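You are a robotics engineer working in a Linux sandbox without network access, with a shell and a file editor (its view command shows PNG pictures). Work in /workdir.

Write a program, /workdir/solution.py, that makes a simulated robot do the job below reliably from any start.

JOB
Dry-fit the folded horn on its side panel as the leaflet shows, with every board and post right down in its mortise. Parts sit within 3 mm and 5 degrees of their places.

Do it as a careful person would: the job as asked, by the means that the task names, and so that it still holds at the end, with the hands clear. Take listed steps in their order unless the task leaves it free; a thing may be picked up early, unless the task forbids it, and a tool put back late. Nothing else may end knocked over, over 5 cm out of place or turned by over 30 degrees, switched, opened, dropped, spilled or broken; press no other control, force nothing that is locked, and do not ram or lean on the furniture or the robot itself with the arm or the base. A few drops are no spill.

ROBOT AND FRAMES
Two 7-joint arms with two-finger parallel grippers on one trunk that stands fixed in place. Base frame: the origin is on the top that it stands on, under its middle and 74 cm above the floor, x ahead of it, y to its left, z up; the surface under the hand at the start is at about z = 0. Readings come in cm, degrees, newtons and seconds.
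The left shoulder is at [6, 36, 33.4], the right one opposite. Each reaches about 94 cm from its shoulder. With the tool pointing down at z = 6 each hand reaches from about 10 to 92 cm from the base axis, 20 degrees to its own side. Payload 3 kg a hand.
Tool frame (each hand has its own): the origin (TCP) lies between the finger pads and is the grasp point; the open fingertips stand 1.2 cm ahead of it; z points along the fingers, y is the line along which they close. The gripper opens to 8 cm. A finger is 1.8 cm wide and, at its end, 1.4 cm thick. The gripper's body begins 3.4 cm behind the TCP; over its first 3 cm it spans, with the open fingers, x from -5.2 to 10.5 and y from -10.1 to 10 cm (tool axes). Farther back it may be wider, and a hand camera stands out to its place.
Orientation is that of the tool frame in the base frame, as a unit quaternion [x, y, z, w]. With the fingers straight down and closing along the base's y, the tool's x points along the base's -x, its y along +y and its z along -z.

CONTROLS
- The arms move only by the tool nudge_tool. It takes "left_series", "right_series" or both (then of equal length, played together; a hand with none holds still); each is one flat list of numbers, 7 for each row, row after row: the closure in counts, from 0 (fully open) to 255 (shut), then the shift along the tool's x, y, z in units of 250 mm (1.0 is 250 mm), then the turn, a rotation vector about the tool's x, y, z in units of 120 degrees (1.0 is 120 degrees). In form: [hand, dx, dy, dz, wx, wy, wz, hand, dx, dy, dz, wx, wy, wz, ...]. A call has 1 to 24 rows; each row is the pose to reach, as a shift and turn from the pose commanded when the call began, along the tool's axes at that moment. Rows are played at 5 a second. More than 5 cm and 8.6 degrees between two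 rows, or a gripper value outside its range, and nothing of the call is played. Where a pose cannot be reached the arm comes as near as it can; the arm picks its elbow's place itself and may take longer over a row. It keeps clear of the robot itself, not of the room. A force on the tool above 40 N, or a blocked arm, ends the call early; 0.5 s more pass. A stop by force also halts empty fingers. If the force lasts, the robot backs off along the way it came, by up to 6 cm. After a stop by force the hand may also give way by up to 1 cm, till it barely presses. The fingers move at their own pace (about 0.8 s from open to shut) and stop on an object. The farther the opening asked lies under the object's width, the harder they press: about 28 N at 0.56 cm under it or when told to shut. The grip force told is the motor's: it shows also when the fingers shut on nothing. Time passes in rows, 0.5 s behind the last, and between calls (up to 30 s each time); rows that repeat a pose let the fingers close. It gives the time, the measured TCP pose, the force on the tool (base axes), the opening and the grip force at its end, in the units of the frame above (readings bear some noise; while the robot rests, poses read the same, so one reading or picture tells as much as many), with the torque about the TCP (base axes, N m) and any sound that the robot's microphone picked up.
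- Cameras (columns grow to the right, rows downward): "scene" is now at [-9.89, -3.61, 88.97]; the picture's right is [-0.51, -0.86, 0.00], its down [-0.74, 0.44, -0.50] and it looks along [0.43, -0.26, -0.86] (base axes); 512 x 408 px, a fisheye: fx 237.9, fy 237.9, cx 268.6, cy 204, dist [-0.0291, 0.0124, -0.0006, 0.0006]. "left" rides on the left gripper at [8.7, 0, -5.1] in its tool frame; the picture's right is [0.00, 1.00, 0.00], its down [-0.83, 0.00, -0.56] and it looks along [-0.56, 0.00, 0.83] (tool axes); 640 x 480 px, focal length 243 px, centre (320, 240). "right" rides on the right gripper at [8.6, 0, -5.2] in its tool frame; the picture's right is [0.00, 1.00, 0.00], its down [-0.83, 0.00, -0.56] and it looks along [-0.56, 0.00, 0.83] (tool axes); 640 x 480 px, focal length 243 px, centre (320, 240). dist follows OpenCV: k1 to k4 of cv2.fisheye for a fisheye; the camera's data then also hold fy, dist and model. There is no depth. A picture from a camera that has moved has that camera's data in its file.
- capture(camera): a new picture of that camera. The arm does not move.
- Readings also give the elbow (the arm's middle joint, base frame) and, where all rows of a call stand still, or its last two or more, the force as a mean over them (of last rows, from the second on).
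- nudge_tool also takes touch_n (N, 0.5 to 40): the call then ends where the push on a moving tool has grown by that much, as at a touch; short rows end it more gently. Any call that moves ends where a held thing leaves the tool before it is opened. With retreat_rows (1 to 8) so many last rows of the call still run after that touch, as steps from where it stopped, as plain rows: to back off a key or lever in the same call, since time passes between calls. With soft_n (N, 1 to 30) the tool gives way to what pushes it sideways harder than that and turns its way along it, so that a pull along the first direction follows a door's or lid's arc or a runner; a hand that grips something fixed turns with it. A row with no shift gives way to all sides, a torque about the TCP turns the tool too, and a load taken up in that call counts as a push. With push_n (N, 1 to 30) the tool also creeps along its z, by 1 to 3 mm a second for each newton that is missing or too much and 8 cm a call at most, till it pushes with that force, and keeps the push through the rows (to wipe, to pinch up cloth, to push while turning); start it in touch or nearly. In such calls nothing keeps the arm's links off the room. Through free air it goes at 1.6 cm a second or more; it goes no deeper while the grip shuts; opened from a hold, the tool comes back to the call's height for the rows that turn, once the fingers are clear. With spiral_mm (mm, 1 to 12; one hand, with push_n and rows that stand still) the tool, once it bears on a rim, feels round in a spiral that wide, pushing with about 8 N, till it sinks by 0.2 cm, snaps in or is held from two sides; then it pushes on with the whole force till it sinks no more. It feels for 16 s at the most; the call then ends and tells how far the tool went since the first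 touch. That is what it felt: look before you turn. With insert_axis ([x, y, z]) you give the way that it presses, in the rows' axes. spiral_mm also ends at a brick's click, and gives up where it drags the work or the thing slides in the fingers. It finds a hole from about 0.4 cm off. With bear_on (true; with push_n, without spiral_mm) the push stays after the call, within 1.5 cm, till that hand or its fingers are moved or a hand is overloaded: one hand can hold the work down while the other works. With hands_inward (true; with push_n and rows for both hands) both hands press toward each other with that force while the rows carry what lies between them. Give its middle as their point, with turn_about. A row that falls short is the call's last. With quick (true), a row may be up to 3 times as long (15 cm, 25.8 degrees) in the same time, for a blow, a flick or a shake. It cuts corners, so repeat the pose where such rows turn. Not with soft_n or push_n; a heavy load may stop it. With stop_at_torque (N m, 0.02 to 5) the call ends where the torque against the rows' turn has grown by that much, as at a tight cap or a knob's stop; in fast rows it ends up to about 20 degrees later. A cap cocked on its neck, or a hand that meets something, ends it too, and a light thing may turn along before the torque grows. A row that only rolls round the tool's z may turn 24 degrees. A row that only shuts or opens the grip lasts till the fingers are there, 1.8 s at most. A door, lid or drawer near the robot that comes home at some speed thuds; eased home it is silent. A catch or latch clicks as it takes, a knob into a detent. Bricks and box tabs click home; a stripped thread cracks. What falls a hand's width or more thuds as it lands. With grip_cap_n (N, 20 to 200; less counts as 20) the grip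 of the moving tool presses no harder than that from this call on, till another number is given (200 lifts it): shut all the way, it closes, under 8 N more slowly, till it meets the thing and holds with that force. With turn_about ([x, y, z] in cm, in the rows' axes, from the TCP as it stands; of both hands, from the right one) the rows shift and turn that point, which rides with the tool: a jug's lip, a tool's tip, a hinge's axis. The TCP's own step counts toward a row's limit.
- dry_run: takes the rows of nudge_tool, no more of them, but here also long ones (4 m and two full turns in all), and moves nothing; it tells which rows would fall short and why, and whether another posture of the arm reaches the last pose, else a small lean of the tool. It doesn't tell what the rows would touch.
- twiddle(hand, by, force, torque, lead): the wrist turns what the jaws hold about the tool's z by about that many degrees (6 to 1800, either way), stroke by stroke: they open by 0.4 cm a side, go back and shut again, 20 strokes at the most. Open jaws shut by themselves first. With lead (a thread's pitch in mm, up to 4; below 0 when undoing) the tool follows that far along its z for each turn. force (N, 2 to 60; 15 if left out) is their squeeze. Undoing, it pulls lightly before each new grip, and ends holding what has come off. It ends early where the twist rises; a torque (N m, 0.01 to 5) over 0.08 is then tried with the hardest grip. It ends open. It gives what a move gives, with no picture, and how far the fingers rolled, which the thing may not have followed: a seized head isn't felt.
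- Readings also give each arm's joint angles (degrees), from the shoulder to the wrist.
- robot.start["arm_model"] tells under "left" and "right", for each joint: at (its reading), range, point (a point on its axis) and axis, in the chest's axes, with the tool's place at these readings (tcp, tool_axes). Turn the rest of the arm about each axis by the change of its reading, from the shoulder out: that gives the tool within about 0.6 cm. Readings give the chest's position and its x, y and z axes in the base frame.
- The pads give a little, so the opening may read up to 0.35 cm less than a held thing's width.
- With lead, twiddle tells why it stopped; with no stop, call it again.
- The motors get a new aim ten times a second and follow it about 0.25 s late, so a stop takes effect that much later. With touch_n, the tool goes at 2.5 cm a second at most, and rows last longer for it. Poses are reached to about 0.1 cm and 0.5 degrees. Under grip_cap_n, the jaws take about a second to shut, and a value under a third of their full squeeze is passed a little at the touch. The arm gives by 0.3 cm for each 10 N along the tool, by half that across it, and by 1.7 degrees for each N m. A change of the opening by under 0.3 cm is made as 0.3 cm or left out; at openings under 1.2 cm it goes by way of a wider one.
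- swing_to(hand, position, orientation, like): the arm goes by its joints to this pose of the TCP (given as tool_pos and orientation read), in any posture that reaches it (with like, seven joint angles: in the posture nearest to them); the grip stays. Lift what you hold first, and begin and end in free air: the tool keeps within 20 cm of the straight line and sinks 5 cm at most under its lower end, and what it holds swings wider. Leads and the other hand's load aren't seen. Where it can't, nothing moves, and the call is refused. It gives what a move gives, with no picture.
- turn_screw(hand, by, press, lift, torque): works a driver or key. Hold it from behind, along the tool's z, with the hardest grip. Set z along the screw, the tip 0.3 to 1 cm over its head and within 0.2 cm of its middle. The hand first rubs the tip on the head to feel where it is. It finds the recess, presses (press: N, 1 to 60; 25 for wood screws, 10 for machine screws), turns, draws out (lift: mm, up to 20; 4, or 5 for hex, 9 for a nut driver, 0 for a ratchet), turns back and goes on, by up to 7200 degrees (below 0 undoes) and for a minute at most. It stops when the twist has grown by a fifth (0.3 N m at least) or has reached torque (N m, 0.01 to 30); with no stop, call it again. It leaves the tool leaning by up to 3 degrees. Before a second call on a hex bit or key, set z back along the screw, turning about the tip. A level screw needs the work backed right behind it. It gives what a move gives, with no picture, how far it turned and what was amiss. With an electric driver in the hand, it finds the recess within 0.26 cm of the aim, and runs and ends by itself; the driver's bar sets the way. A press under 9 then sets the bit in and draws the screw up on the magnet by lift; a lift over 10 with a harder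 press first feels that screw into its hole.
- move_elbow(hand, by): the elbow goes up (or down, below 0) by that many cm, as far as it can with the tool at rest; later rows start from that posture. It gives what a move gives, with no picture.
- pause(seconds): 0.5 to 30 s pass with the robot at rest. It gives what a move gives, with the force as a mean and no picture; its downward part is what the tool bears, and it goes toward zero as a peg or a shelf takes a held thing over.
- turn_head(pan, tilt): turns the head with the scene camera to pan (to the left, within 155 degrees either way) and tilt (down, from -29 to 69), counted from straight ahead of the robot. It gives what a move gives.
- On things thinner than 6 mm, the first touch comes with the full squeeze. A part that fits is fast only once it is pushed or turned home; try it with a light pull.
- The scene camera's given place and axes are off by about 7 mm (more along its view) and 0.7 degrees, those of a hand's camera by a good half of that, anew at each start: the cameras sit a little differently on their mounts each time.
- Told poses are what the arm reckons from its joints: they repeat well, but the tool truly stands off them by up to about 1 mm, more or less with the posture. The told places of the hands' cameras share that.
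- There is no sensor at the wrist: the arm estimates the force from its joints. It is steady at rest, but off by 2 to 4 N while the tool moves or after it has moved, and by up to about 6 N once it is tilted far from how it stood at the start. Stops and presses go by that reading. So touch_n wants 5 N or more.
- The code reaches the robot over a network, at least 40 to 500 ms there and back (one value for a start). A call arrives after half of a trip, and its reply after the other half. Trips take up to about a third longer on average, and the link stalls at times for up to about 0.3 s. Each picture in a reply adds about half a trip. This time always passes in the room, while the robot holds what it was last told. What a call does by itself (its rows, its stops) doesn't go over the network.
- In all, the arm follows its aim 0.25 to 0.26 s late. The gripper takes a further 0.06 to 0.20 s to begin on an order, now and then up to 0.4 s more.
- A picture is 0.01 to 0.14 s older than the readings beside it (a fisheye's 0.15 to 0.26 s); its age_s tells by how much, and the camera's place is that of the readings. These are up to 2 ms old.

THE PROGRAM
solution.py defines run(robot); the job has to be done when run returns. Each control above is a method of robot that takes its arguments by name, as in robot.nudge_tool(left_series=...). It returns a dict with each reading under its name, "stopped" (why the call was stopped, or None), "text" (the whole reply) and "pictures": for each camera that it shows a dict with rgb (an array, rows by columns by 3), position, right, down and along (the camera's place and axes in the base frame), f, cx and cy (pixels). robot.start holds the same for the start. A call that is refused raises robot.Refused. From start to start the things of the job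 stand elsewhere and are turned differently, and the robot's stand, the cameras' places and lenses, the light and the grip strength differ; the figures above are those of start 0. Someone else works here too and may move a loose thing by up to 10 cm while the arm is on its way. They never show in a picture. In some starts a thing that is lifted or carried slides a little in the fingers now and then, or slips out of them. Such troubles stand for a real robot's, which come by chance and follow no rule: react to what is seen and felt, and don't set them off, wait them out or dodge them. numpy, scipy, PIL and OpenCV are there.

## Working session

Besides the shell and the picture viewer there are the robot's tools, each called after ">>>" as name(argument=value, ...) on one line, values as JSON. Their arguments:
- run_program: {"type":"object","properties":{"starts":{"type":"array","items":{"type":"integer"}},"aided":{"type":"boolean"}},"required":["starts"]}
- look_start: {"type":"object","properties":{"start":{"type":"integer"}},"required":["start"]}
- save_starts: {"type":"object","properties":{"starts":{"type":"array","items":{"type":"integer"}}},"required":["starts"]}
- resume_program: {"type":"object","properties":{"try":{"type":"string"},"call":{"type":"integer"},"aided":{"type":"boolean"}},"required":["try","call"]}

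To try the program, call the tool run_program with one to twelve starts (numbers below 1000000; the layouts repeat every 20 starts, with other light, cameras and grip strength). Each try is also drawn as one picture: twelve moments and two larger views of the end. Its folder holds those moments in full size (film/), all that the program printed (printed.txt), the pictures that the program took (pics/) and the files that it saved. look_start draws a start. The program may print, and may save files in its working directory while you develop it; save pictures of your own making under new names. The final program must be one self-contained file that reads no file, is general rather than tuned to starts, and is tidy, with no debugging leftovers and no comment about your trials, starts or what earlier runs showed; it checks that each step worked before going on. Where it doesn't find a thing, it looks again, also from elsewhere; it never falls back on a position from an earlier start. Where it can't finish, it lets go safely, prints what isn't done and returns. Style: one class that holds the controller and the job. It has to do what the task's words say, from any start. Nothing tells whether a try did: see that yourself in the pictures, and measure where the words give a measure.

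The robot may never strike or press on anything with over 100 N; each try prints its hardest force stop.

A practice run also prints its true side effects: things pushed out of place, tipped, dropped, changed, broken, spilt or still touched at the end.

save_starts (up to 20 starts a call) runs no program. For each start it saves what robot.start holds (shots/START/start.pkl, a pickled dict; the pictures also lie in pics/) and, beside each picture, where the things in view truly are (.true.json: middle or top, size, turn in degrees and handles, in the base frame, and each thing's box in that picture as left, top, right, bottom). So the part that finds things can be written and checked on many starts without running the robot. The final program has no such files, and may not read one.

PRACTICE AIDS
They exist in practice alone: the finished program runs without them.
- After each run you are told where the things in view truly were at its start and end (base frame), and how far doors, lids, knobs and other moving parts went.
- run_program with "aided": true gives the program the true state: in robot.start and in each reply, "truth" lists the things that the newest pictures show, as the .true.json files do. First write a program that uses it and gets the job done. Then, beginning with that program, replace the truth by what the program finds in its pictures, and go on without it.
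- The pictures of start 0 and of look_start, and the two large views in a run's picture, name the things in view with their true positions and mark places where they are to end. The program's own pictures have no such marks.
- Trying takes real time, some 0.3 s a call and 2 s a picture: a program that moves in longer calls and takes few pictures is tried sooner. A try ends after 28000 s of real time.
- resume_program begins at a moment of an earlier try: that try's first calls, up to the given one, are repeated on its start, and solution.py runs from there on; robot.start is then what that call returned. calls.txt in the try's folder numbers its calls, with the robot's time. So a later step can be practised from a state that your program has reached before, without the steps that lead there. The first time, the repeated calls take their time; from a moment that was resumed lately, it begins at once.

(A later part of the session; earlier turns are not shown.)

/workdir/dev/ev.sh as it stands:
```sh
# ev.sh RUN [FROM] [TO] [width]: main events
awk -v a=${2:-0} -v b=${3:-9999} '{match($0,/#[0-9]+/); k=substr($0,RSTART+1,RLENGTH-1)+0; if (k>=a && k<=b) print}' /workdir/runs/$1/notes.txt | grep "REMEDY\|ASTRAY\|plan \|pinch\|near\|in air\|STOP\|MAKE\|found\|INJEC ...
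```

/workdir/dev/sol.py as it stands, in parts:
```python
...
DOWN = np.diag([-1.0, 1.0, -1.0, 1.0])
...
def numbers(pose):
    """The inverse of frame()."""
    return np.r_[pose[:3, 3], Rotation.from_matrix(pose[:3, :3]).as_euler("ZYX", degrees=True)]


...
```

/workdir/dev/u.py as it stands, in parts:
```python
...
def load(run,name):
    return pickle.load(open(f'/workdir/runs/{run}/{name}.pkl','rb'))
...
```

```bash
cd /workdir/dev; ./ev.sh 039_start75 0 135; sed -n '/#69\]/,/#76\]/p' /workdir/runs/035_start75/notes.txt | cut -c1-170; python3 - <<'EOF'
import pickle,numpy as np
d=pickle.load(open('/workdir/runs/035_start75/log.pkl','rb'))
for k in (67,68,69,70,71,72,73,74,75,76,77):
    e=d['log'][k-1]
    print(k,e['hand'],e['by'],[(t['name'][:6],np.round(t['centre'],1).tolist(),t['tilt']) for t in e['truth'] if t['name'][:3] in('end','spi','baf')])
EOF
```

```text
[#11] found spine [13.6 0.02 1.31 89.67 0.23 77.22] 0.95
[#11] REMEDY spine ('drag', 180, True)
[#11] STOP left drag row 10 (left hand): touch
[#11] STOP left drag row 4 (left hand): touch
[#11] STOP left drag row 3 (left hand): the force on the tool passed its limit at 40 N (the readings are from 
[#22] found spine [ 12.55 0.08 0.44 -90.11 -0.06 88.22] 0.69
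[#22] REMEDY spine ('drag', 180, True)
[#22] STOP right drag row 11 (right hand): touch
[#22] STOP right drag row 3 (right hand): touch
[#33] found spine [ 8.95 0.02 0.5 -92.9 -0.04 90.62] 0.95
[#33] REMEDY spine ('drag', 135, True)
[#33] STOP left drag row 12 (left hand): touch
[#33] STOP left drag row 4 (left hand): touch
[#44] found spine [ 8.42 1.08 0.46 -95.65 0.06 90.66] 0.93
[#44] REMEDY spine ('pinch', 'left', (2.0), (-4.0), (0.0), (1.0))
[#44] pinch spine left [ 7.19 -11.31 1.29 -95.65 0.06 0.66]
[#47] near [ 0.08 0.03 0.02 -0.39 -0.24 0.48] 0.97
[#47] pinched -0.24 7.45
[#48] in air [ 0.11 0.21 -0.01 -0.45] 0.79
[#49] plan spine right (180, 180, (0.5), 0, 2.7)
[#66] plan long divider left (180, 180, (0.0), 0, 2.7)
[#72] plan medium divider right (180, 180, (-0.5), 15, 1.9)
[#78] plan short divider right (180, 180, (-2.5), 25, 1.5)
[#84] plan deflector left (0, 180, (0.0), 0, 2.7)
[#90] plan post right (300, 0, 0, 0, 2.7)
[#96] plan post left (330, 0, 0, 25, 2.3)
[#102] plan baffle right (0, 0, (-3.5), 0, 2.7)
[#108] plan baffle left (0, 180, (0.0), 0, 2.7)
[#114] plan end board right (180, 180, (-1.0), 0, 2.7)
[#121] ASTRAY
[#132] found end board [-0.21 25.76 0.22 -0. -0.27 89.34] 0.94
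[#132] REMEDY end board ('pinch', 'left', (3.0), (9.0), (-1.0), (0.0))
[#132] pinch end board left [ 9.24 25.77 1.11 -0. -0.27 -0.66]
[#135] near [-0.01 -0.01 -0.1 -0.01 -0.05 0.26] 0.94
[#135] pinched -0.2 7.45
[431s #69] in hand [-0.   -0.08  0.08 -0.11  0.24] 0.84
[431s #69] plan baffle right (180, 180, (-3.5), 0, 2.7)
[438s #70]    truth [0.   0.03 0.04] 1
[438s #70] in hand [ 0.    0.02 -0.03 -0.1   0.22] 0.9
[438s #70] mortise [-0.09  0.04 -0.01  0.02] 0.53
[440s #71]    truth [-0.01 -0.    0.1 ] 1
[440s #71] in hand [ 0.    0.02 -0.02 -0.11  0.18] 0.84
[446s #72]    truth [ 0.06 -0.    0.02] 1
[446s #72] in hand [-0.    0.02 -0.01 -0.12  0.08] 0.85
[446s #72] insert 0 0 [ 0.03 -0.   -0.15 -0.2   0.    0.34] [0.3, -0.8, 10.0]
[455s #73] inspect baffle right [ 0.1   0.04  0.06 -0.22  0.    0.  ] 0.79
[468s #74] inspect baffle left [ 0.15  0.02  0.1  -0.12  0.    0.  ] 0.91
[476s #75] in hand [-0.04 -0.01  0.11 -0.11  0.27] 0.92
[476s #75] plan baffle left (180, 0, (0.0), 0, 2.7)
[476s #75] INJECT baffle 21
[485s #75] STOP left fly INJECTED DROP
[485s #75] ASTRAY
[517s #86] check short divider [-0.14  0.01  0.05 -0.11] 0.8
[517s #86] check end board [-0.49  0.29  0.44  0.37] 0.22
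[517s #86] check spine [ 0.49  0.   -0.2   0.1 ] 0.11
[517s #86] check long divider [-0.08 -0.01  0.01  0.12] 0.81
[517s #86] check medium divider [-0.07  0.    0.02 -0.07] 0.81
[517s #86] check post [0.14 0.02 0.01 0.  ] 0.76
[517s #86] check deflector [-0.06  0.1   0.03  0.21] 0.81
[517s #86] check post [ 0.01  0.01  0.08 -0.  ] 0.73
[517s #86] check end board [ 0.03  0.01 -0.04  0.01] 0.86
[517s #86] check baffle [-0.03  0.02  0.09  0.25] 0.19
[517s #86] found spine [13.5   0.05  1.95 90.76  0.19 66.15] 0.95
[517s #86] found end board [-0.15 25.58  0.22  0.6  -0.23 89.11] 0.91
[517s #86] found baffle [-15.43   5.19  -0.58 -88.9    3.16  89.94] 0.81
[517s #86] opening [32 32] 0.06 0.87
[517s #86] opening [32 32] 0.05 0.84
[517s #86] opening [32 32] 0.06 0.83
[517s #86] opening [32 32] 0.05 0.79
[517s #86] opening [32 32] 0.06 0.82
[517s #86] opening [32 32] 0.06 0.73
[517s #86] opening [32 32] 0.06 0.74
[517s #86] opening [32 32] 0.05 0.84
[517s #86] REMEDY end board ('pinch', 'left', (3.0), (9.0), (-1.0), (-0.0))
[517s #86] pinch end board left [ 9.29 25.69  1.11  0.6  -0.23 -0.89]
[538s #89] near [ 0.01  0.02 -0.09 -0.05 -0.03  0.97] 0.96
[548s #89] STOP left pinch_up stopped in row 9 (left hand): the force on the tool changed by as much as was asked; the commanded pose now lies on the row's line, as far a
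[551s #89] pinched -0.29 7.45
[558s #89] tuck left [  3.7  -3.3  41.4 144.5   3.2  38.1  42.8] [ 38.8  -2.3   6.  144.2   0.6  38.1  44.6] [-0.03 -0.03  0.02  0.11  0.11  0.  ] 2.0 None
[565s #90] in air [-0.14 -0.23 -0.04  0.28] 0.82
[586s #91] in hand [-0.04  0.04 -0.02 -0.21  0.48] 0.64
[586s #91] plan end board right (0, 0, (4.0), 0, 2.7)
[594s #92]    truth [-0.03 -0.05  0.11] 1
[594s #92] in hand [0.   0.   0.   0.1  0.32] 0.74
[594s #92] mortise [-0.1   0.01 -0.01  0.06] 1.0
[596s #93]    truth [-0.1  -0.03  0.08] 1
[596s #93] in hand [-0.01  0.    0.05  0.11 -0.08] 0.83
[601s #94]    truth [0.   0.02 0.09] 0
[601s #94] in hand [-0.04  0.01  0.05  0.13  0.4 ] 0.78
[601s #94] insert 0 0 [ 0.03 -0.   -0.01  0.05  0.13 -0.11] [0.9, -2.2, 10.6]
[609s #95] inspect end board right [-0.01 -0.09  0.1   0.11  0.    0.  ] 0.86
[642s #106] check short divider [-0.07  0.05  0.04 -0.03] 0.8
[642s #106] check long divider [-0.02  0.03  0.02  0.14] 0.78
[642s #106] check medium divider [-0.01  0.03 -0.   -0.  ] 0.75
[642s #106] check post [ 0.09 -0.04 -0.02 -0.  ] 0.72
[642s #106] check deflector [0.   0.09 0.01 0.31] 0.77
[642s #106] check post [-0.   -0.02  0.1   0.  ] 0.79
[642s #106] check end board [ 0.02  0.04 -0.01  0.01] 0.9
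[642s #106] check spine [-0.02  0.04 -0.06  0.1 ] 0.9
[642s #106] check end board [-0.04 -0.07  0.07 -0.01] 0.87
[642s #106] check baffle [ 0.04  0.03  0.07 -0.57] 0.86
[642s #106] found spine [13.42  0.03  1.97 90.85  0.12 66.12] 0.91
[642s #106] found baffle [-15.51   5.13  -0.54 -89.11   3.75  89.94] 0.86
[642s #106] opening [32 32] 0.05 0.86
[642s #106] opening [32 32] 0.07 0.81
[642s #106] opening [32 32] 0.07 0.84
[642s #106] opening [32 32] 0.05 0.8
[642s #106] opening [32 32] 0.05 0.79
[642s #106] opening [32 32] 0.06 0.7
[642s #106] opening [32 32] 0.07 0.77
[642s #106] opening [32 32] 0.04 0.84
[642s #106] REMEDY baffle ('pinch', 'left', (-5.0), (4.0), (-0.0), (1.0))
[642s #106] pinch baffle left [-15.63  13.48   1.02 -89.1   -8.25  -0.06]
[657s #109] near [0.04 0.06 0.07 0.63 0.08 0.02] 0.96
[667s #109] STOP left pinch_up stopped in row 7 (left hand): the force on the tool changed by as much as was asked; the commanded pose now lies on the row's line, as far 
[669s #109] pinched 0.23 7.45
[681s #110] in air [-0.18 -0.1   0.14  0.43] 0.72
[702s #111] in hand [-0.    0.05  0.01 -0.25  0.34] 0.58
[702s #111] plan baffle right (0, 180, (0.0), 10, 1.9)
[709s #112]    truth [-0.2  0.   0.1] 0
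[709s #112] in hand [-0.   -0.01  0.08  0.16  1.21] 0.66
[709s #112] moved baffle [-0.14 -0.    0.   -0.    1.21 -0.01]
[709s #112] mortise [ 0.18 -0.04  0.02  0.07] 0.98
[711s #113]    truth [-0.19 -0.08  0.08] 1
[711s #113] in hand [-0.   -0.01  0.06  0.16  1.46] 0.7
[711s #113] moved baffle [-0.03 -0.    0.   -0.    0.26 -0.  ]
[716s #114]    truth [-0.15 -0.04  0.14] 0
[716s #114] in hand [-0.   -0.01  0.06  0.1   2.16] 0.71
[716s #114] moved baffle [-0.08 -0.    0.   -0.    0.69 -0.  ]
[716s #114] insert 0 0 [-0.1   0.   -0.07  0.07  1.21  0.01] [-1.1, 0.5, 10.6]
[724s #115] inspect baffle right [-0.13 -0.03  0.13  0.14  0.    0.  ] 0.94
[751s #126] check short divider [-0.1   0.05  0.05  0.05] 0.9
[751s #126] check long divider [-0.02  0.02  0.03  0.23] 0.83
[751s #126] check medium divider [-0.    0.04  0.07  0.02] 0.81
[751s #126] check post [ 0.09 -0.03  0.03 -0.  ] 0.76
[751s #126] check deflector [-0.01  0.08  0.05  0.51] 0.82
[751s #126] check post [ 0.01 -0.02  0.14  0.  ] 0.78
[751s #126] check end board [-0.    0.01  0.03 -0.03] 0.88
[751s #126] check end board [-0.05 -0.06  0.09 -0.03] 0.87
[751s #126] check spine [0.   0.04 0.02 0.06] 0.92
[751s #126] check baffle [-0.14  0.02  0.13  0.12] 0.85
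[751s #126] found spine [13.42  0.03  2.01 90.8   0.03 66.12] 0.93
[751s #126] REMEDY spine ('drag', 90)
[768s #126]    dragging {'touch_n': 10} [  11.11   11.41    4.07 -135.08   -0.06   -0.15] [ 0.  -1.3  0.8] [0.05 0.03 0.12]
[770s #126]    dragging {'touch_n': 7} [  11.15   11.35    3.32 -135.08    0.04   -0.11] [-0.3 -1.6  1.8] [0.09 0.02 0.05]
[770s #126] STOP left drag stopped in row 8 (left hand): the force on the tool changed by as much as was asked; the commanded pose now lies on the row's line, as far alon
[771s #126]    dragging {} [  11.15   11.35    3.31 -135.08    0.11    0.04] [-1.6  0.2  6.2] [ 0.11 -0.03  0.08]
[776s #126]    dragging {'touch_n': 12} [  11.13   14.41    3.17 -135.08   -0.06   -0.15] [ 0.5 -1.  -0.2] [ 0.1  -0.05  0.05]
[777s #126]    dragging {} [  11.14   14.38    3.74 -135.08   -0.06   -0.15] [ 0.8 -0.3 -0.5] [ 0.02  0.09 -0.02]
[779s #126]    dragging {'touch_n': 7} [  11.15   14.41    2.96 -135.08   -0.06   -0.15] [ 0.6 -0.2  1.3] [0.02 0.06 0.1 ]
[779s #126] STOP left drag stopped in row 7 (left hand): the force on the tool changed by as much as was asked; the commanded pose now lies on the row's line, as far alon
[780s #126]    dragging {} [  11.15   14.4     2.94 -135.08    0.      0.  ] [-0.9  1.6  5.9] [0.   0.04 0.1 ]
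[784s #126]    dragging {'touch_n': 12} [  11.19   17.31    2.76 -135.08   -0.06   -0.15] [-0.3 -0.7 -0.5] [ 0.   -0.02  0.08]
[785s #126]    dragging {} [  11.19   17.42    3.44 -135.08   -0.06   -0.15] [-0.2 -0.7 -0.6] [ 0.08 -0.02 -0.02]
[790s #126]    dragging {'touch_n': 7} [  11.2    17.36    1.15 -135.23    0.11    0.04] [-1.  -0.7  0.4] [-0.08 -0.16  0.01]
[790s #126] STOP left drag stopped in row 18 (left hand): the force on the tool changed by as much as was asked; the commanded pose now lies on the row's line, as far alo
[790s #126]    dragging {} [  11.19   17.31    1.04 -135.48    0.26   -0.02] [-1.8 -1.2  2.2] [-0.14 -0.32  0.08]
[794s #126]    dragging {'touch_n': 12} [  11.24   19.25    0.93 -135.23    0.02   -0.36] [ 0.9 -0.5  0.4] [ 0.03  0.01 -0.03]
[795s #126]    dragging {} [  11.2    19.28    1.56 -135.23    0.02   -0.36] [ 1.3  0.  -0.2] [-0.07  0.16 -0.03]
[833s #137] check short divider [-0.13  0.01  0.05 -0.06] 0.84
[833s #137] check long divider [-0.05 -0.01  0.02  0.13] 0.9
[833s #137] check medium divider [-0.04 -0.01  0.04  0.07] 0.86
[833s #137] check post [ 0.11 -0.   -0.02 -0.  ] 0.74
[833s #137] check deflector [-0.05  0.09  0.01  0.16] 0.77
[833s #137] check post [ 0.01  0.02  0.11 -0.  ] 0.74
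[833s #137] check end board [ 0.   -0.01  0.05  0.  ] 0.92
[833s #137] check end board [-0.03 -0.05  0.12 -0.04] 0.86
[833s #137] check baffle [-0.14  0.01  0.12  0.21] 0.84
[833s #137] check spine [ 0.02 -0.39 -0.   -0.37] 0.96
[833s #137] found spine [13.5   0.08  1.83 90.31  0.21 68.71] 0.96
[833s #137] REMEDY spine ('drag', 90)
[854s #137]    dragging {'touch_n': 10} [  11.52   11.45    4.   -135.67    0.04   -0.11] [-0.6  0.5  0.4] [ 0.06 -0.21 -0.05]
[856s #137]    dragging {'touch_n': 7} [  11.45   11.53    3.09 -135.67    0.04   -0.11] [-1.1  0.2  0.2] [ 0.06 -0.19 -0.07]
[856s #137] STOP right drag stopped in row 9 (right hand): the force on the tool changed by as much as was asked; the commanded pose now lies on the row's line, as far al
[857s #137]    dragging {} [  11.49   11.52    2.93 -135.67    0.04   -0.11] [-1.9  0.5  1.5] [-0.01 -0.21  0.06]
[862s #137]    dragging {'touch_n': 12} [  11.51   14.47    2.88 -135.67    0.04   -0.11] [-1.  -0.4  0.8] [ 0.07 -0.26  0.21]
[863s #137]    dragging {} [  11.51   14.46    3.49 -135.67    0.04   -0.11] [-1.   0.3 -0.7] [-0.11 -0.24 -0.08]
[865s #137]    dragging {'touch_n': 7} [  11.5    14.53    2.68 -135.67    0.04   -0.11] [-2.6  0.2  0.2] [-0.07 -0.33 -0.04]
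[865s #137] STOP right drag stopped in row 8 (right hand): the force on the tool changed by as much as was asked; the commanded pose now lies on the row's line, as far al
[866s #137]    dragging {} [  11.5    14.53    2.67 -135.67    0.      0.  ] [-4.  -1.   5.2] [-0.15 -0.35 -0.05]
[871s #137]    dragging {'touch_n': 12} [  11.43   17.48    2.46 -135.67    0.04   -0.11] [-1.5  0.4  0.5] [ 0.14 -0.26 -0.01]
[872s #137]    dragging {} [  11.43   17.45    2.99 -135.67    0.04   -0.11] [-1.2  0.5 -0.5] [ 0.04 -0.26 -0.13]
[876s #137]    dragging {'touch_n': 7} [  11.5    17.5     0.66 -135.67    0.04   -0.11] [-1.3 -0.4  0.6] [ 0.08 -0.13 -0.05]
[876s #137] STOP right drag stopped in row 18 (right hand): the force on the tool changed by as much as was asked; the commanded pose now lies on the row's line, as far a
[877s #137]    dragging {} [  11.5    17.5     0.66 -135.67    0.      0.  ] [-2.5 -1.1  4.8] [ 0.01 -0.15 -0.06]
[879s #137]    dragging {'touch_n': 12} [  11.48   17.92    0.65 -135.67    0.04   -0.11] [-1.4  1.   2.8] [-0.02 -0.07 -0.11]
[879s #137] STOP right drag stopped in row 5 (right hand): the force on the tool changed by as much as was asked; the commanded pose now lies on the row's line, as far al
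[880s #137]    dragging {} [  11.38   17.79    1.05 -135.67    0.04   -0.11] [-0.8  0.4  0.1] [ 0.08 -0.19 -0.09]
[881s #137]    dragging {'touch_n': 7} [  11.42   17.82    0.65 -135.67    0.04   -0.11] [-1.7  0.7  0.5] [ 0.11 -0.17  0.05]
[881s #137] STOP right drag stopped in row 5 (right hand): the force on the tool changed by as much as was asked; the commanded pose now lies on the row's line, as far al
[882s #137]    dragging {} [  11.42   17.82    0.64 -135.67    0.      0.  ] [-3.2 -0.5  5.4] [ 0.04 -0.18  0.01]
[885s #137]    dragging {'touch_n': 12} [  11.41   18.93    0.45 -135.78   -0.26    0.02] [-0.8 -7.4  2.7] [ 0.02 -0.23 -0.03]
[886s #137]    dragging {} [  11.33   18.93    0.78 -135.78   -0.4     0.08] [ 1.2 -5.  -5.5] [-0.15 -0.16 -0.27]
[925s #148] check short divider [-0.09  0.04  0.05 -0.12] 0.85
[925s #148] check long divider [-0.02  0.02  0.04  0.21] 0.81
[925s #148] check medium divider [-0.    0.02  0.08  0.08] 0.78
[925s #148] check post [ 0.11 -0.01 -0.    0.  ] 0.78
[925s #148] check deflector [-0.04  0.09  0.01  0.39] 0.81
[925s #148] check post [-0.02 -0.01  0.14 -0.  ] 0.76
[925s #148] check end board [ 0.03  0.01  0.02 -0.  ] 0.88
[925s #148] check end board [-0.03 -0.05  0.09 -0.1 ] 0.81
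[925s #148] check baffle [-0.16  0.01  0.13  0.15] 0.86
[925s #148] check spine [-0.11 -1.14 -0.18 -0.04] 0.95
[925s #148] found spine [13.57  0.02  1.3  89.75  0.   77.13] 0.94
[925s #148] MAKE ROOM post
[944s #149] inspect post left [ 0.13 -0.01 -0.01 -0.    0.    0.  ] 0.72
[952s #150] in hand [0.05 0.04 0.06 0.03 0.1 ] 0.55
[952s #150] plan post left (330, 0, 0, 25, 2.3)
[958s #151]    truth [ 0.01 -0.01 -0.01] 0
[958s #151] in hand [-0.    0.   -0.    0.01  0.1 ] 0.67
[958s #151] mortise [-0.15  0.06  0.    0.04] 0.92
[960s #152]    truth [ 0.01  0.01 -0.09] 0
[960s #152] in hand [-0.06 -0.    0.02 -0.02 -0.68] 0.65
[966s #153]    truth [-0.03 -0.02 -0.  ] 1
[966s #153] in hand [-0.02  0.01  0.04 -0.   -0.04] 0.67
[966s #153] insert 0 0 [-0.01 -0.02 -0.01 -0.17  0.19  0.26] [-1.5, 0.8, 15.7]
[972s #154] inspect post left [-0.02 -0.    0.03 -0.    0.    0.  ] 0.95
[972s #154] MAKE ROOM post
[985s #155] inspect post right [ 0.05 -0.03 -0.01 -0.    0.    0.  ] 0.78
< truncated lines 220-319 >
...ed; the commanded pose now lies on the row's line, as far a
[1244s #195]    dragging {} [12.85  0.22  1.86  0.4   0.11  0.  ] [-0.3  0.9 -0.6] [ 0.18 -0.16 -0.1 ]
[1244s #195] STOP right drag stopped in row 2 (right hand): the force on the tool passed its limit at 40 N (the readings are from after the stop); the commanded pose is n
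[1245s #195]    dragging {'touch_n': 12} [12.59  0.2   1.94  0.4   0.11  0.  ] [-2.3  1.7  1.1] [ 0.11 -0.4  -0.04]
[1245s #195] STOP right drag stopped in row 4 (right hand): the force on the tool passed its limit at 40 N (the readings are from after the stop); the commanded pose is n
[1246s #195]    dragging {} [12.58  0.18  2.53  0.4   0.    0.  ] [-1.7  0.3 -0.7] [ 0.05 -0.31 -0.09]
[1248s #195]    dragging {'touch_n': 7} [12.63  0.26  1.93  0.4   0.11  0.  ] [-1.6  0.8 -0.3] [ 0.08 -0.28 -0.05]
[1248s #195] STOP right drag stopped in row 7 (right hand): the force on the tool passed its limit at 40 N (the readings are from after the stop); the commanded pose is n
[1249s #195]    dragging {} [12.68  0.28  1.91  0.4   0.11  0.  ] [-1.5  0.6  1. ] [ 0.01 -0.41  0.02]
[1249s #195] STOP right drag stopped in row 2 (right hand): the force on the tool passed its limit at 40 N (the readings are from after the stop); the commanded pose is n
[1251s #195]    dragging {'touch_n': 12} [12.23  0.31  2.02  0.4   0.11  0.  ] [-1.3  0.6  2.9] [ 0.11 -0.15 -0.07]
[1251s #195] STOP right drag stopped in row 6 (right hand): the force on the tool passed its limit at 40 N (the readings are from after the stop); the commanded pose is n
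[1252s #195]    dragging {} [12.21  0.27  2.59  0.4   0.    0.  ] [-0.8  1.8 -0.2] [-0.11 -0.31 -0.21]
[1254s #195]    dragging {'touch_n': 7} [12.28  0.27  2.01  0.4   0.11  0.  ] [-1.1  1.7  0.5] [ 0.05 -0.22 -0.16]
[1254s #195] STOP right drag stopped in row 7 (right hand): the force on the tool changed by as much as was asked; the commanded pose now lies on the row's line, as far a
[1255s #195]    dragging {} [12.27  0.26  2.    0.4   0.11  0.  ] [-0.8  1.5  0.5] [-0.15 -0.05 -0.03]
[1255s #195] STOP right drag stopped in row 2 (right hand): the force on the tool passed its limit at 40 N (the readings are from after the stop); the commanded pose is n
[1256s #195]    dragging {'touch_n': 12} [11.76  0.29  2.17  0.4   0.23  0.  ] [-1.8  0.4  0.1] [ 0.24 -0.19 -0.15]
[1256s #195] STOP right drag stopped in row 6 (right hand): the force on the tool passed its limit at 40 N (the readings are from after the stop); the commanded pose is n
[1257s #195]    dragging {} [11.81  0.32  2.14  0.4   0.11  0.  ] [-1.2  0.2  0.3] [ 0.03 -0.31  0.  ]
[1257s #195] STOP right drag stopped in row 1 (right hand): the force on the tool passed its limit at 40 N (the readings are from after the stop); the commanded pose is n
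[1293s #206] check short divider [-0.04 -0.    0.07 -0.06] 0.89
[1293s #206] check long divider [ 0.08 -0.03  0.07 -0.09] 0.85
[1293s #206] check medium divider [ 0.1  -0.01  0.11 -0.15] 0.8
[1293s #206] check post [-0.07 -0.02  0.09  0.  ] 0.81
[1293s #206] check deflector [-0.07  0.03  0.11  0.22] 0.78
[1293s #206] check post [-0.13 -0.01  0.14 -0.  ] 0.77
[1293s #206] check end board [ 0.02 -0.    0.07  0.03] 0.84
[1293s #206] check end board [-0.05 -0.04  0.09 -0.04] 0.9
[1293s #206] check baffle [-0.15  0.02  0.15  0.05] 0.83
[1293s #206] check spine [ 0.35  0.17 -0.79  0.12] 0.46
[1293s #206] found spine [  12.39    0.36    0.12  -89.95    0.07 -104.86] 0.91
[1293s #206] REMEDY spine ('drag', 180)
[1309s #206]    dragging {'touch_n': 10} [9.52 0.52 3.64 0.13 0.   0.46] [ 1.  -0.5  0.7] [0.04 0.02 0.08]
[1312s #206]    dragging {'touch_n': 7} [9.49 0.5  2.06 0.13 0.   0.46] [ 0.7 -0.3  1.7] [-0.01  0.04  0.09]
[1312s #206] STOP left drag stopped in row 14 (left hand): the force on the tool changed by as much as was asked; the commanded pose now lies on the row's line, as far al
[1313s #206]    dragging {} [9.49 0.5  2.05 0.13 0.   0.46] [-0.1  1.1  4.8] [-0.04  0.04  0.09]
[1318s #206]    dragging {'touch_n': 12} [6.43 0.53 1.82 0.13 0.   0.46] [ 0.4 -0.2  0. ] [ 0.06  0.09 -0.03]
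[1319s #206]    dragging {} [6.45 0.52 2.47 0.13 0.   0.46] [ 1.3 -0.5  0.4] [ 0.12  0.16 -0.07]
[1322s #206]    dragging {'touch_n': 7} [6.53 0.47 1.19 0.13 0.   0.46] [ 0.9 -0.2  1.1] [0.05 0.07 0.12]
[1322s #206] STOP left drag stopped in row 11 (left hand): the force on the tool changed by as much as was asked; the commanded pose now lies on the row's line, as far al
[1323s #206]    dragging {} [ 6.52  0.47  1.18  0.13 -0.11  0.34] [ 1.7 -0.2  4.3] [0.01 0.08 0.11]
[1325s #206]    dragging {'touch_n': 12} [5.5  0.42 1.17 0.36 0.   0.23] [0.5 1.7 4.3] [0.03 0.21 0.07]
[1325s #206] STOP left drag stopped in row 9 (left hand): the force on the tool changed by as much as was asked; the commanded pose now lies on the row's line, as far alo
[1326s #206]    dragging {} [5.64 0.49 1.58 0.36 0.   0.34] [ 1.3 -0.2 -0.2] [0.02 0.14 0.01]
[1328s #206]    dragging {'touch_n': 7} [5.64 0.5  1.17 0.36 0.   0.34] [0.9 0.1 1. ] [0.04 0.16 0.02]
[1328s #206] STOP left drag stopped in row 6 (left hand): the force on the tool changed by as much as was asked; the commanded pose now lies on the row's line, as far alo
[1329s #206]    dragging {} [ 5.64  0.5   1.17  0.36 -0.11  0.23] [0.  2.2 5. ] [0.02 0.18 0.02]
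[1332s #206]    dragging {'touch_n': 12} [ 3.7   0.38  1.16  0.59 -0.12  0.23] [6.7 1.4 4.6] [-0.05  0.24  0.07]
[1333s #206]    dragging {} [3.55 0.41 1.55 0.36 0.   0.34] [ 0.6 -0.5 -1.1] [ 0.07  0.   -0.06]
[1368s #217] check short divider [-0.06 -0.01  0.05 -0.09] 0.86
[1368s #217] check long divider [ 0.09 -0.04  0.15 -0.02] 0.8
[1368s #217] check medium divider [ 0.07 -0.01  0.09 -0.21] 0.8
[1368s #217] check post [-0.1  -0.01  0.12  0.  ] 0.85
[1368s #217] check deflector [-0.06  0.03  0.14  0.21] 0.82
[1368s #217] check post [-0.06 -0.02  0.07  0.  ] 0.77
[1368s #217] check end board [ 0.   -0.    0.07 -0.06] 0.87
[1368s #217] check end board [-0.06 -0.04  0.12  0.  ] 0.85
[1368s #217] check baffle [-0.11  0.02  0.16 -0.07] 0.83
[1368s #217] check spine [-0.16  0.    0.09 -0.16] 0.86
[1368s #217] found spine [ 12.51   0.21   0.05 -90.    -0.19  75.43] 0.86
[1368s #217] REMEDY spine ('drag', 180)
[1385s #217]    dragging {'touch_n': 10} [ 9.55  0.19  3.79 -0.17  0.    0.  ] [-1.   0.6  0. ] [ 0.25 -0.15  0.02]
[1388s #217]    dragging {'touch_n': 7} [ 9.51  0.17  2.14 -0.17  0.    0.  ] [ 1.2 -0.1  0.7] [ 0.26 -0.01 -0.2 ]
[1388s #217] STOP right drag stopped in row 13 (right hand): the force on the tool changed by as much as was asked; the commanded pose now lies on the row's line, as far 
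[1389s #217]    dragging {} [ 9.51  0.17  2.13 -0.17  0.    0.  ] [-0.3 -0.9  6.1] [ 0.24  0.04 -0.19]
[1394s #217]    dragging {'touch_n': 12} [ 6.73  0.18  2.12 -0.17 -0.34  0.  ] [ 3.  -0.9  5.6] [ 0.08 -0.33  0.02]
[1395s #217]    dragging {} [ 6.51  0.13  2.53 -0.17  0.    0.  ] [-0.7  0.8  0.2] [ 0.06 -0.06 -0.09]
[1398s #217]    dragging {'touch_n': 7} [ 6.5   0.16  1.25 -0.17  0.    0.  ] [-0.1 -0.6  5.1] [ 0.22 -0.16  0.  ]
[1398s #217] STOP right drag stopped in row 11 (right hand): the force on the tool passed its limit at 40 N (the readings are from after the stop); the commanded pose is 
[1399s #217]    dragging {} [ 6.52  0.17  1.24 -0.17  0.    0.  ] [-2.4 -1.4  5.8] [0.26 0.04 0.04]
[1401s #217]    dragging {'touch_n': 12} [ 5.98  0.11  1.23 -0.17  0.    0.  ] [-2.2 -0.6  4.5] [ 0.21 -0.2  -0.08]
[1401s #217] STOP right drag stopped in row 7 (right hand): the force on the tool changed by as much as was asked; the commanded pose now lies on the row's line, as far a
[1402s #217]    dragging {} [ 5.96  0.12  1.63 -0.17  0.    0.  ] [-0.7 -1.3  0.3] [ 0.33 -0.2  -0.08]
[1404s #217]    dragging {'touch_n': 7} [ 5.98  0.15  1.23 -0.17  0.    0.  ] [-0.4  0.5  1.2] [ 0.19 -0.18 -0.08]
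[1404s #217] STOP right drag stopped in row 5 (right hand): the force on the tool changed by as much as was asked; the commanded pose now lies on the row's line, as far a
[1404s #217]    dragging {} [ 5.98  0.15  1.23 -0.17  0.    0.  ] [-1.6 -0.3  7.3] [ 0.18 -0.15 -0.1 ]
[1406s #217]    dragging {'touch_n': 12} [ 5.46  0.19  1.21 -0.06  0.11 -0.  ] [-4.2 -0.6  4.3] [ 0.15 -0.21 -0.02]
[1406s #217] STOP right drag stopped in row 6 (right hand): the force on the tool changed by as much as was asked; the commanded pose now lies on the row's line, as far a
[1407s #217]    dragging {} [ 5.57  0.15  1.65 -0.17  0.    0.  ] [-1.1  0.2 -0.6] [ 0.28 -0.24 -0.12]
[1409s #217]    dragging {'touch_n': 7} [ 5.53  0.16  1.26 -0.17  0.    0.  ] [-1.4 -0.5  1.2] [ 0.19 -0.35 -0.02]
[1409s #217] STOP right drag stopped in row 5 (right hand): the force on the tool changed by as much as was asked; the commanded pose now lies on the row's line, as far a
[1410s #217]    dragging {} [ 5.53  0.17  1.26 -0.17  0.    0.  ] [-4.2 -3.1  7.9] [ 0.19 -0.35 -0.02]
[1413s #217]    dragging {'touch_n': 12} [ 4.07  0.28  1.23 -0.17  0.    0.  ] [-0.6  1.7  1.2] [-0.01 -0.07 -0.04]
[1413s #217] STOP right drag stopped in row 13 (right hand): the force on the tool changed by as much as was asked; the commanded pose now lies on the row's line, as far 
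[1414s #217]    dragging {} [ 4.06  0.22  1.63 -0.17  0.    0.  ] [ 0.  -0.5 -0.5] [ 0.21 -0.1  -0.08]
[1415s #217]    dragging {'touch_n': 7} [ 4.08  0.2   1.24 -0.17  0.    0.  ] [-1.1  0.8 -0.3] [-0.03 -0.17 -0.15]
[1415s #217] STOP right drag stopped in row 5 (right hand): the force on the tool changed by as much as was asked; the commanded pose now lies on the row's line, as far a
[1416s #217]    dragging {} [ 4.08  0.2   1.24 -0.17  0.    0.  ] [-2.5  0.1  6.2] [-0.03 -0.15 -0.17]
[1418s #217]    dragging {'touch_n': 12} [ 3.69  0.18  1.22 -0.17 -0.11  0.  ] [ 1.4 -0.5  5.4] [ 0.06 -0.11 -0.09]
[1419s #217]    dragging {} [ 3.52  0.15  1.63 -0.17  0.    0.  ] [-1.1  0.9 -0.3] [ 0.01 -0.3   0.  ]
[1452s #228] check short divider [-0.03  0.01  0.04 -0.12] 0.89
[1452s #228] check long divider [ 0.07 -0.03  0.18 -0.04] 0.79
[1452s #228] check medium divider [ 0.09  0.01  0.07 -0.18] 0.82
[1452s #228] check post [-0.11 -0.    0.21  0.  ] 0.81
[1452s #228] check deflector [-0.1   0.04  0.17  0.17] 0.78
[1452s #228] check post [-0.08 -0.04  0.1   0.  ] 0.77
[1452s #228] check end board [0.03 0.02 0.02 0.01] 0.87
[1452s #228] check end board [-0.01 -0.04  0.16  0.01] 0.86
[1452s #228] check baffle [-0.16  0.    0.11  0.04] 0.83
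[1452s #228] check spine [-0.07  0.01 -0.11  0.15] 0.88
[1452s #228] found spine [ 12.41   0.14   0.1   90.02   0.02 104.76] 0.89
[1492s #240] check short divider [-0.05 -0.01  0.06 -0.14] 0.76
[1492s #240] check long divider [ 0.09 -0.09  0.06 -0.09] 0.81
[1492s #240] check medium divider [ 0.07 -0.01  0.08 -0.3 ] 0.8
[1492s #240] check post [-0.01  0.04  0.03  0.  ] 0.76
[1492s #240] check deflector [-0.08 -0.01  0.02  0.06] 0.8
[1492s #240] check post [-0.07  0.02  0.05  0.  ] 0.83
[1492s #240] check end board [ 0.   -0.01  0.04 -0.1 ] 0.76
[1492s #240] check end board [-0.04  0.03  0.09 -0.1 ] 0.84
[1492s #240] check baffle [-0.13  0.01  0.13  0.01] 0.81
[1492s #240] check spine [ 0.04  0.    0.06 -0.13] 0.88
[1492s #240] found spine [ 12.46   0.18   0.07  90.08   0.16 104.61] 0.88
[1534s #251] check short divider [-0.03  0.01  0.03 -0.1 ] 0.82
[1534s #251] check long divider [0.08 0.03 0.08 0.05] 0.8
[1534s #251] check medium divider [ 0.09  0.03  0.07 -0.24] 0.78
[1534s #251] check post [-0.09 -0.07  0.26 -0.  ] 0.86
[1534s #251] check deflector [-0.09  0.13  0.03  0.25] 0.83
[1534s #251] check post [-0.03 -0.05  0.04  0.  ] 0.81
[1534s #251] check end board [0.03 0.05 0.   0.03] 0.87
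[1534s #251] check end board [-0.05 -0.1   0.11  0.03] 0.86
[1534s #251] check baffle [-0.14 -0.06  0.08  0.12] 0.78
[1534s #251] check spine [-0.11  0.01 -0.06 -0.04] 0.89
[1534s #251] found spine [ 12.41   0.08   0.1   90.03   0.19 104.7 ] 0.88
[1574s #262] check short divider [-0.01 -0.04 -0.05 -0.12] 0.81
[1574s #262] check long divider [ 0.05 -0.09  0.02 -0.07] 0.8
[1574s #262] check medium divider [ 0.08 -0.03 -0.   -0.27] 0.78
[1574s #262] check post [-0.04  0.05  0.02 -0.  ] 0.77
[1574s #262] check deflector [-0.11 -0.02  0.03  0.28] 0.79
[1574s #262] check post [-0.06  0.01 -0.01  0.  ] 0.78
[1574s #262] check end board [ 0.01 -0.   -0.04 -0.01] 0.86
[1574s #262] check end board [-0.03  0.03  0.04 -0.05] 0.87
[1574s #262] check baffle [-0.14  0.02  0.05  0.1 ] 0.86
[1574s #262] check spine [0.13 0.04 0.09 0.08] 0.85
[1574s #262] found spine [ 12.5    0.21   0.1   90.08   0.1  104.44] 0.86
[1617s #274] check short divider [-0.05 -0.    0.08 -0.18] 0.84
[1617s #274] check long divider [ 0.08 -0.06  0.05 -0.12] 0.77
[1617s #274] check medium divider [ 0.06 -0.01  0.1  -0.26] 0.86
[1617s #274] check post [ 0.02 -0.01  0.02  0.  ] 0.74
[1617s #274] check deflector [-0.08  0.02  0.04 -0.01] 0.74
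[1617s #274] check post [-0.1  -0.02  0.14 -0.  ] 0.79
[1617s #274] check end board [ 0.   -0.    0.04 -0.07] 0.85
[1617s #274] check end board [-0.03 -0.01  0.05 -0.06] 0.84
[1617s #274] check baffle [-0.13  0.    0.14  0.05] 0.87
[1617s #274] check spine [-0.08 -0.07 -0.05  0.15] 0.88
[1617s #274] found spine [ 12.45   0.13   0.07 -89.91   0.03  75.2 ] 0.88
67 right face_baffle [('spine ', [42.4, -21.9, 3.4], 66), ('baffle', [29.0, -51.8, 5.0], 0), ('end bo', [29.0, 7.8, 5.0], 0), ('end bo', [29.0, -55.4, 5.0], 0)]
68 right inspect [('spine ', [42.4, -21.9, 3.4], 66), ('baffle', [29.0, -51.8, 5.0], 0), ('end bo', [29.0, 7.8, 5.0], 0), ('end bo', [29.0, -55.4, 5.0], 0)]
69 right take_up [('spine ', [42.4, -21.9, 3.4], 66), ('baffle', [29.0, -51.9, 5.0], 0), ('end bo', [29.0, 7.8, 5.0], 0), ('end bo', [29.0, -55.4, 5.0], 0)]
70 right check_load [('spine ', [42.4, -21.9, 3.4], 66), ('baffle', [28.9, 11.3, 8.4], 1), ('end bo', [29.0, 7.8, 5.0], 0), ('end bo', [29.0, -55.4, 5.0], 0)]
71 right check_load [('spine ', [42.4, -21.9, 3.4], 66), ('baffle', [29.0, 11.3, 5.9], 1), ('end bo', [29.0, 7.8, 5.0], 0), ('end bo', [29.0, -55.4, 5.0], 0)]
72 right check_load [('spine ', [42.4, -21.9, 3.4], 66), ('baffle', [28.9, 11.5, 4.8], 1), ('end bo', [29.0, 7.8, 5.0], 0), ('end bo', [29.0, -55.4, 5.0], 0)]
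73 right inspect [('spine ', [42.4, -21.9, 3.4], 66), ('baffle', [28.9, 11.4, 4.9], 0), ('end bo', [29.0, 3.6, 1.7], 90), ('end bo', [29.0, -55.4, 5.0], 0)]
74 left inspect [('spine ', [42.4, -21.9, 3.4], 66), ('baffle', [28.9, 11.4, 4.9], 0), ('end bo', [29.0, 3.6, 1.7], 90), ('end bo', [29.0, -55.4, 5.0], 0)]
75 left take_up [('spine ', [42.4, -21.9, 3.4], 66), ('baffle', [28.9, 11.4, 4.9], 0), ('end bo', [29.0, 3.6, 1.7], 90), ('end bo', [29.0, -55.4, 5.0], 0)]
76 left look_around [('spine ', [42.4, -21.9, 3.4], 66), ('baffle', [13.5, -16.8, 1.0], 90), ('end bo', [29.0, 3.6, 1.7], 90), ('end bo', [29.0, -55.4, 5.0], 0)]
77 left look_around [('spine ', [42.4, -21.9, 3.4], 66), ('baffle', [13.5, -16.8, 1.0], 90), ('end bo', [29.0, 3.6, 1.7], 90), ('end bo', [29.0, -55.4, 5.0], 0)]
```

```bash
cd /workdir/dev; python3 - <<'EOF'
import pickle,numpy as np
from sol import *
np.set_printoptions(suppress=True,precision=1,linewidth=200)
d=pickle.load(open('/workdir/runs/035_start75/log.pkl','rb'))
for k in list(range(54,68))+[72,73]:
    e=d['log'][k-1]
    print(k,e['hand'],e['by'],numbers(inv(e['panel'])@e['tool']@DOWN),round(e['width'],1),[(t['name'][:6],np.round(t['centre'],1).tolist(),t['tilt']) for t in e['truth'] if t['name'][:3] in('spi',)])
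EOF
awk '{match($0,/#[0-9]+/); k=substr($0,RSTART+1,RLENGTH-1)+0; if (k>=56 && k<=73) print}' /workdir/runs/035_start75/notes.txt | grep -v "truth\|in hand\|mortise" | cut -c1-150
```

```text
54 left inspect [   6.   -10.1   18.  -135.3   25.3    0.1] 2.1 [('spine ', [42.4, -21.9, 3.4], 66)]
55 right inspect [  7.3 -22.6  18.  -60.3  25.1  -0.3] 3.0 [('spine ', [42.4, -21.9, 3.4], 66)]
56 right take_up [  7.2 -22.7   5.  -59.9   0.4  -0.1] 1.7 [('spine ', [42.4, -21.9, 3.4], 66)]
57 right check_load [  3.6   9.8   8.9 -59.7   0.5  -0. ] 1.7 [('spine ', [42.4, -21.9, 3.4], 66)]
58 right check_load [  3.6   9.8   6.3 -59.7   0.5  -0. ] 1.7 [('spine ', [42.4, -21.9, 3.4], 66)]
59 right check_load [  3.6   9.8   5.3 -59.7   0.5  -0. ] 1.7 [('spine ', [42.4, -21.9, 3.4], 66)]
60 right inspect [  3.6  10.   18.1 -60.4  25.2   0. ] 3.0 [('spine ', [42.4, -21.9, 3.4], 66)]
61 left inspect [  6.9  22.6  18.  -29.8  25.   -0.2] 3.0 [('spine ', [42.4, -21.9, 3.4], 66)]
62 left take_up [  6.9  22.6   5.6 -29.8  24.8  -0.1] 1.7 [('spine ', [42.4, -21.9, 3.4], 66)]
63 left check_load [ -5.3  -9.1   9.4 -29.6  24.9   0.1] 1.7 [('spine ', [42.4, -21.9, 3.4], 66)]
64 left check_load [ -5.1  -9.2   6.9 -29.6  24.9   0.1] 1.7 [('spine ', [42.4, -21.9, 3.4], 66)]
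65 left check_load [ -5.3  -9.2   5.8 -29.6  24.9   0.1] 1.7 [('spine ', [42.4, -21.9, 3.4], 66)]
66 left inspect [ -5.5  -9.   17.9 -30.   25.3  -0.2] 3.0 [('spine ', [42.4, -21.9, 3.4], 66)]
67 right face_baffle [  5.4 -27.5  17.1 -90.   -0.3  -0.3] 8.0 [('spine ', [42.4, -21.9, 3.4], 66)]
72 right check_load [ 3.1 33.4  5.1 -0.2  0.2 -0.6] 0.9 [('spine ', [42.4, -21.9, 3.4], 66)]
73 right inspect [-0.2 33.4 18.  -0.1 24.8 -0.1] 1.4 [('spine ', [42.4, -21.9, 3.4], 66)]
[340s #56] plan post right (300, 0, 0, 0, 2.7)
[352s #58] STOP right insert stopped in row 8 (right hand): the force on the tool changed by as much as was asked; the commanded pose now lies on the 
[352s #59] insert 0 0 [0.03 0.01 0.   0.2  0.04 0.16] [1.0, -0.2, 2.1]
[360s #60] inspect post right [ 0.08 -0.05 -0.02 -0.    0.    0.  ] 0.74
[371s #60] tuck left [  2.6  -1.5  38.2 136.5   6.9  66.4  10.9] [ 24.2  -1.3  16.5 136.6   6.3  66.2  10.9] [ 0.02  0.01  0.04 -0.06  0.05  0.2 ] 1.8
[373s #61] inspect post left [0.01 0.   0.01 0.   0.   0.  ] 0.93
[380s #62] plan post left (330, 0, 0, 25, 2.3)
[394s #64] STOP left insert stopped in row 12 (left hand): the force on the tool changed by as much as was asked; the commanded pose now lies on the r
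[394s #65] insert 0 0 [ 0.09 -0.03 -0.06  0.06 -0.06  0.24] [1.3, -0.7, 0.6]
[402s #66] inspect post left [ 0.11 -0.07  0.02 -0.    0.    0.  ] 0.87
[417s #67] opening [32 32] 0.64 0.18
[422s #68] inspect baffle right [-0.    0.02  0.05 -0.15  0.    0.  ] 0.85
[431s #69] plan baffle right (180, 180, (-3.5), 0, 2.7)
[446s #72] insert 0 0 [ 0.03 -0.   -0.15 -0.2   0.    0.34] [0.3, -0.8, 10.0]
[455s #73] inspect baffle right [ 0.1   0.04  0.06 -0.22  0.    0.  ] 0.79
```

```bash
cd /workdir/dev; python3 - <<'EOF'
import pickle,numpy as np
from sol import *
np.set_printoptions(suppress=True,precision=1,linewidth=200)
d=pickle.load(open('/workdir/runs/035_start75/log.pkl','rb'))
for k in list(range(26,55)):
    e=d['log'][k-1]
    print(k,e['hand'],e['by'],numbers(inv(e['panel'])@e['tool']@DOWN),round(e['width'],1),[(np.round(t['centre'],1).tolist(),t['tilt']) for t in e['truth'] if t['name'][:3] in('spi',)])
EOF
awk '{match($0,/#[0-9]+/); k=substr($0,RSTART+1,RLENGTH-1)+0; if (k>=26 && k<=54) print}' /workdir/runs/035_start75/notes.txt | grep "tuck\|STOP\|SLID\|SOUND\|insert" | cut -c1-130
```

```text
26 right check_load [10.   0.1  6.2 90.3 -0.6 -0.3] 0.9 [([39.0, -21.9, 6.1], 0)]
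27 right check_load [ 9.9  0.   5.4 90.2 -0.6 -0.1] 0.9 [([38.9, -22.0, 5.3], 0)]
28 right inspect [ 9.9  0.  18.  90.1 25.1 -0.1] 2.1 [([38.9, -22.0, 5.3], 0)]
29 left inspect [-0.1 26.2 17.9 -0.1 25.1  0. ] 2.1 [([38.9, -22.0, 5.3], 0)]
30 left take_up [-0.1 26.2  5.1 -0.1  0.1  0.1] 0.9 [([38.9, -22.0, 5.3], 0)]
31 left check_load [-1.1  5.9  9.   0.1  0.1 -0.1] 0.9 [([38.9, -22.0, 5.3], 0)]
32 left check_load [-1.1  6.   6.4  0.1  0.1 -0.1] 0.9 [([38.9, -22.0, 5.3], 0)]
33 left check_load [-1.1  5.9  5.4  0.1  0.1  0.2] 0.9 [([38.9, -22.0, 5.3], 0)]
34 left inspect [-1.1  5.9 18.   0.  25.   0.2] 2.1 [([38.9, -22.0, 5.3], 0)]
35 right inspect [  0.1 -26.1  18.   -0.1  24.7   0.3] 2.1 [([38.9, -22.0, 5.3], 0)]
36 right take_up [  0.7 -26.1   5.8  -0.1  14.7  -0.1] 0.9 [([38.9, -22.0, 5.3], 0)]
37 right check_load [ 2.4  2.2  9.7  4.5 14.5 -0.3] 0.9 [([38.9, -22.0, 5.3], 0)]
38 right check_load [ 3.2  2.2  7.1  4.5 13.8 -0.2] 0.9 [([39.8, -22.0, 5.3], 12)]
39 right check_load [ 2.9  2.1  6.5  4.8 13.3 -0.3] 0.9 [([39.9, -22.0, 5.2], 14)]
40 right check_load [ 3.   2.1  7.6  4.8 13.2 -0.3] 0.9 [([42.4, -22.0, 3.4], 67)]
41 right check_load [ 2.9  2.1  6.1  5.  15.1 -0.1] 0.9 [([42.4, -21.9, 3.4], 66)]
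42 right inspect [ 2.4  2.1 18.   5.2 25.1 -0.1] 1.4 [([42.4, -21.9, 3.4], 66)]
43 right inspect [ -2.8 -22.6  18.    0.1  25.1  -0.1] 2.1 [([42.4, -21.9, 3.4], 66)]
44 right take_up [ -2.3 -22.7   6.3   0.2  25.1  -0. ] 0.9 [([42.4, -21.9, 3.4], 66)]
45 right check_load [-0.8 -3.4 10.2  5.5 25.1  0.1] 0.9 [([42.4, -21.9, 3.4], 66)]
46 right check_load [-0.7 -3.4  7.6  5.5 25.1  0.1] 0.9 [([42.4, -21.9, 3.4], 66)]
47 right check_load [-0.8 -3.4  6.6  5.  25.2  0. ] 0.9 [([42.4, -21.9, 3.4], 66)]
48 right inspect [-3.4 -3.6 18.   5.  25.3  0. ] 2.1 [([42.4, -21.9, 3.4], 66)]
49 left inspect [  -5.1   22.6   17.9 -179.9   24.8    0.1] 2.1 [([42.4, -21.9, 3.4], 66)]
50 left take_up [ -5.2  22.6   5.1 179.9   0.3  -0.2] 0.9 [([42.4, -21.9, 3.4], 66)]
51 left check_load [   5.4  -10.     9.  -135.1    0.7   -0.1] 0.9 [([42.4, -21.9, 3.4], 66)]
52 left check_load [   6.2  -10.     6.4 -135.1    0.7   -0.1] 0.9 [([42.4, -21.9, 3.4], 66)]
53 left check_load [   6.2  -10.1    5.4 -134.6    0.4   -0.2] 0.9 [([42.4, -21.9, 3.4], 66)]
54 left inspect [   6.   -10.1   18.  -135.3   25.3    0.1] 2.1 [([42.4, -21.9, 3.4], 66)]
[143s #26] STOP right insert stopped in row 8 (right hand): the force on the tool changed by as much as was asked; the commanded p
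[143s #27] insert 0 0 [ 0.02 -0.07  0.01 -0.05 -0.34 -0.19] [-2.8, 2.5, 3.2]
[186s #33] insert 0 0 [ 0.03  0.02  0.01 -0.08 -0.   -0.11] [0.4, 3.2, 10.7]
[227s #38] STOP right insert stopped in row 9 (right hand): the force on the tool changed by as much as was asked; the commanded p
[227s #39] insert 0 0 [-0.27 -0.03  0.35 -0.07  2.32  0.13] [0.2, 1.3, 2.3]
[235s #41] insert 0.2 0 [ 0.11 -0.03 -0.03  0.14 -0.37 -0.09] [1.8, -0.9, 13.2]
[265s #47] insert 0 0 [-0.   -0.01 -0.02 -0.19 -0.14 -0.02] [-3.5, 1.3, 14.8]
[308s #53] insert 0 0 [-0.1   0.12  0.    0.24  1.69  0.04] [-1.8, 1.7, 6.4]
```

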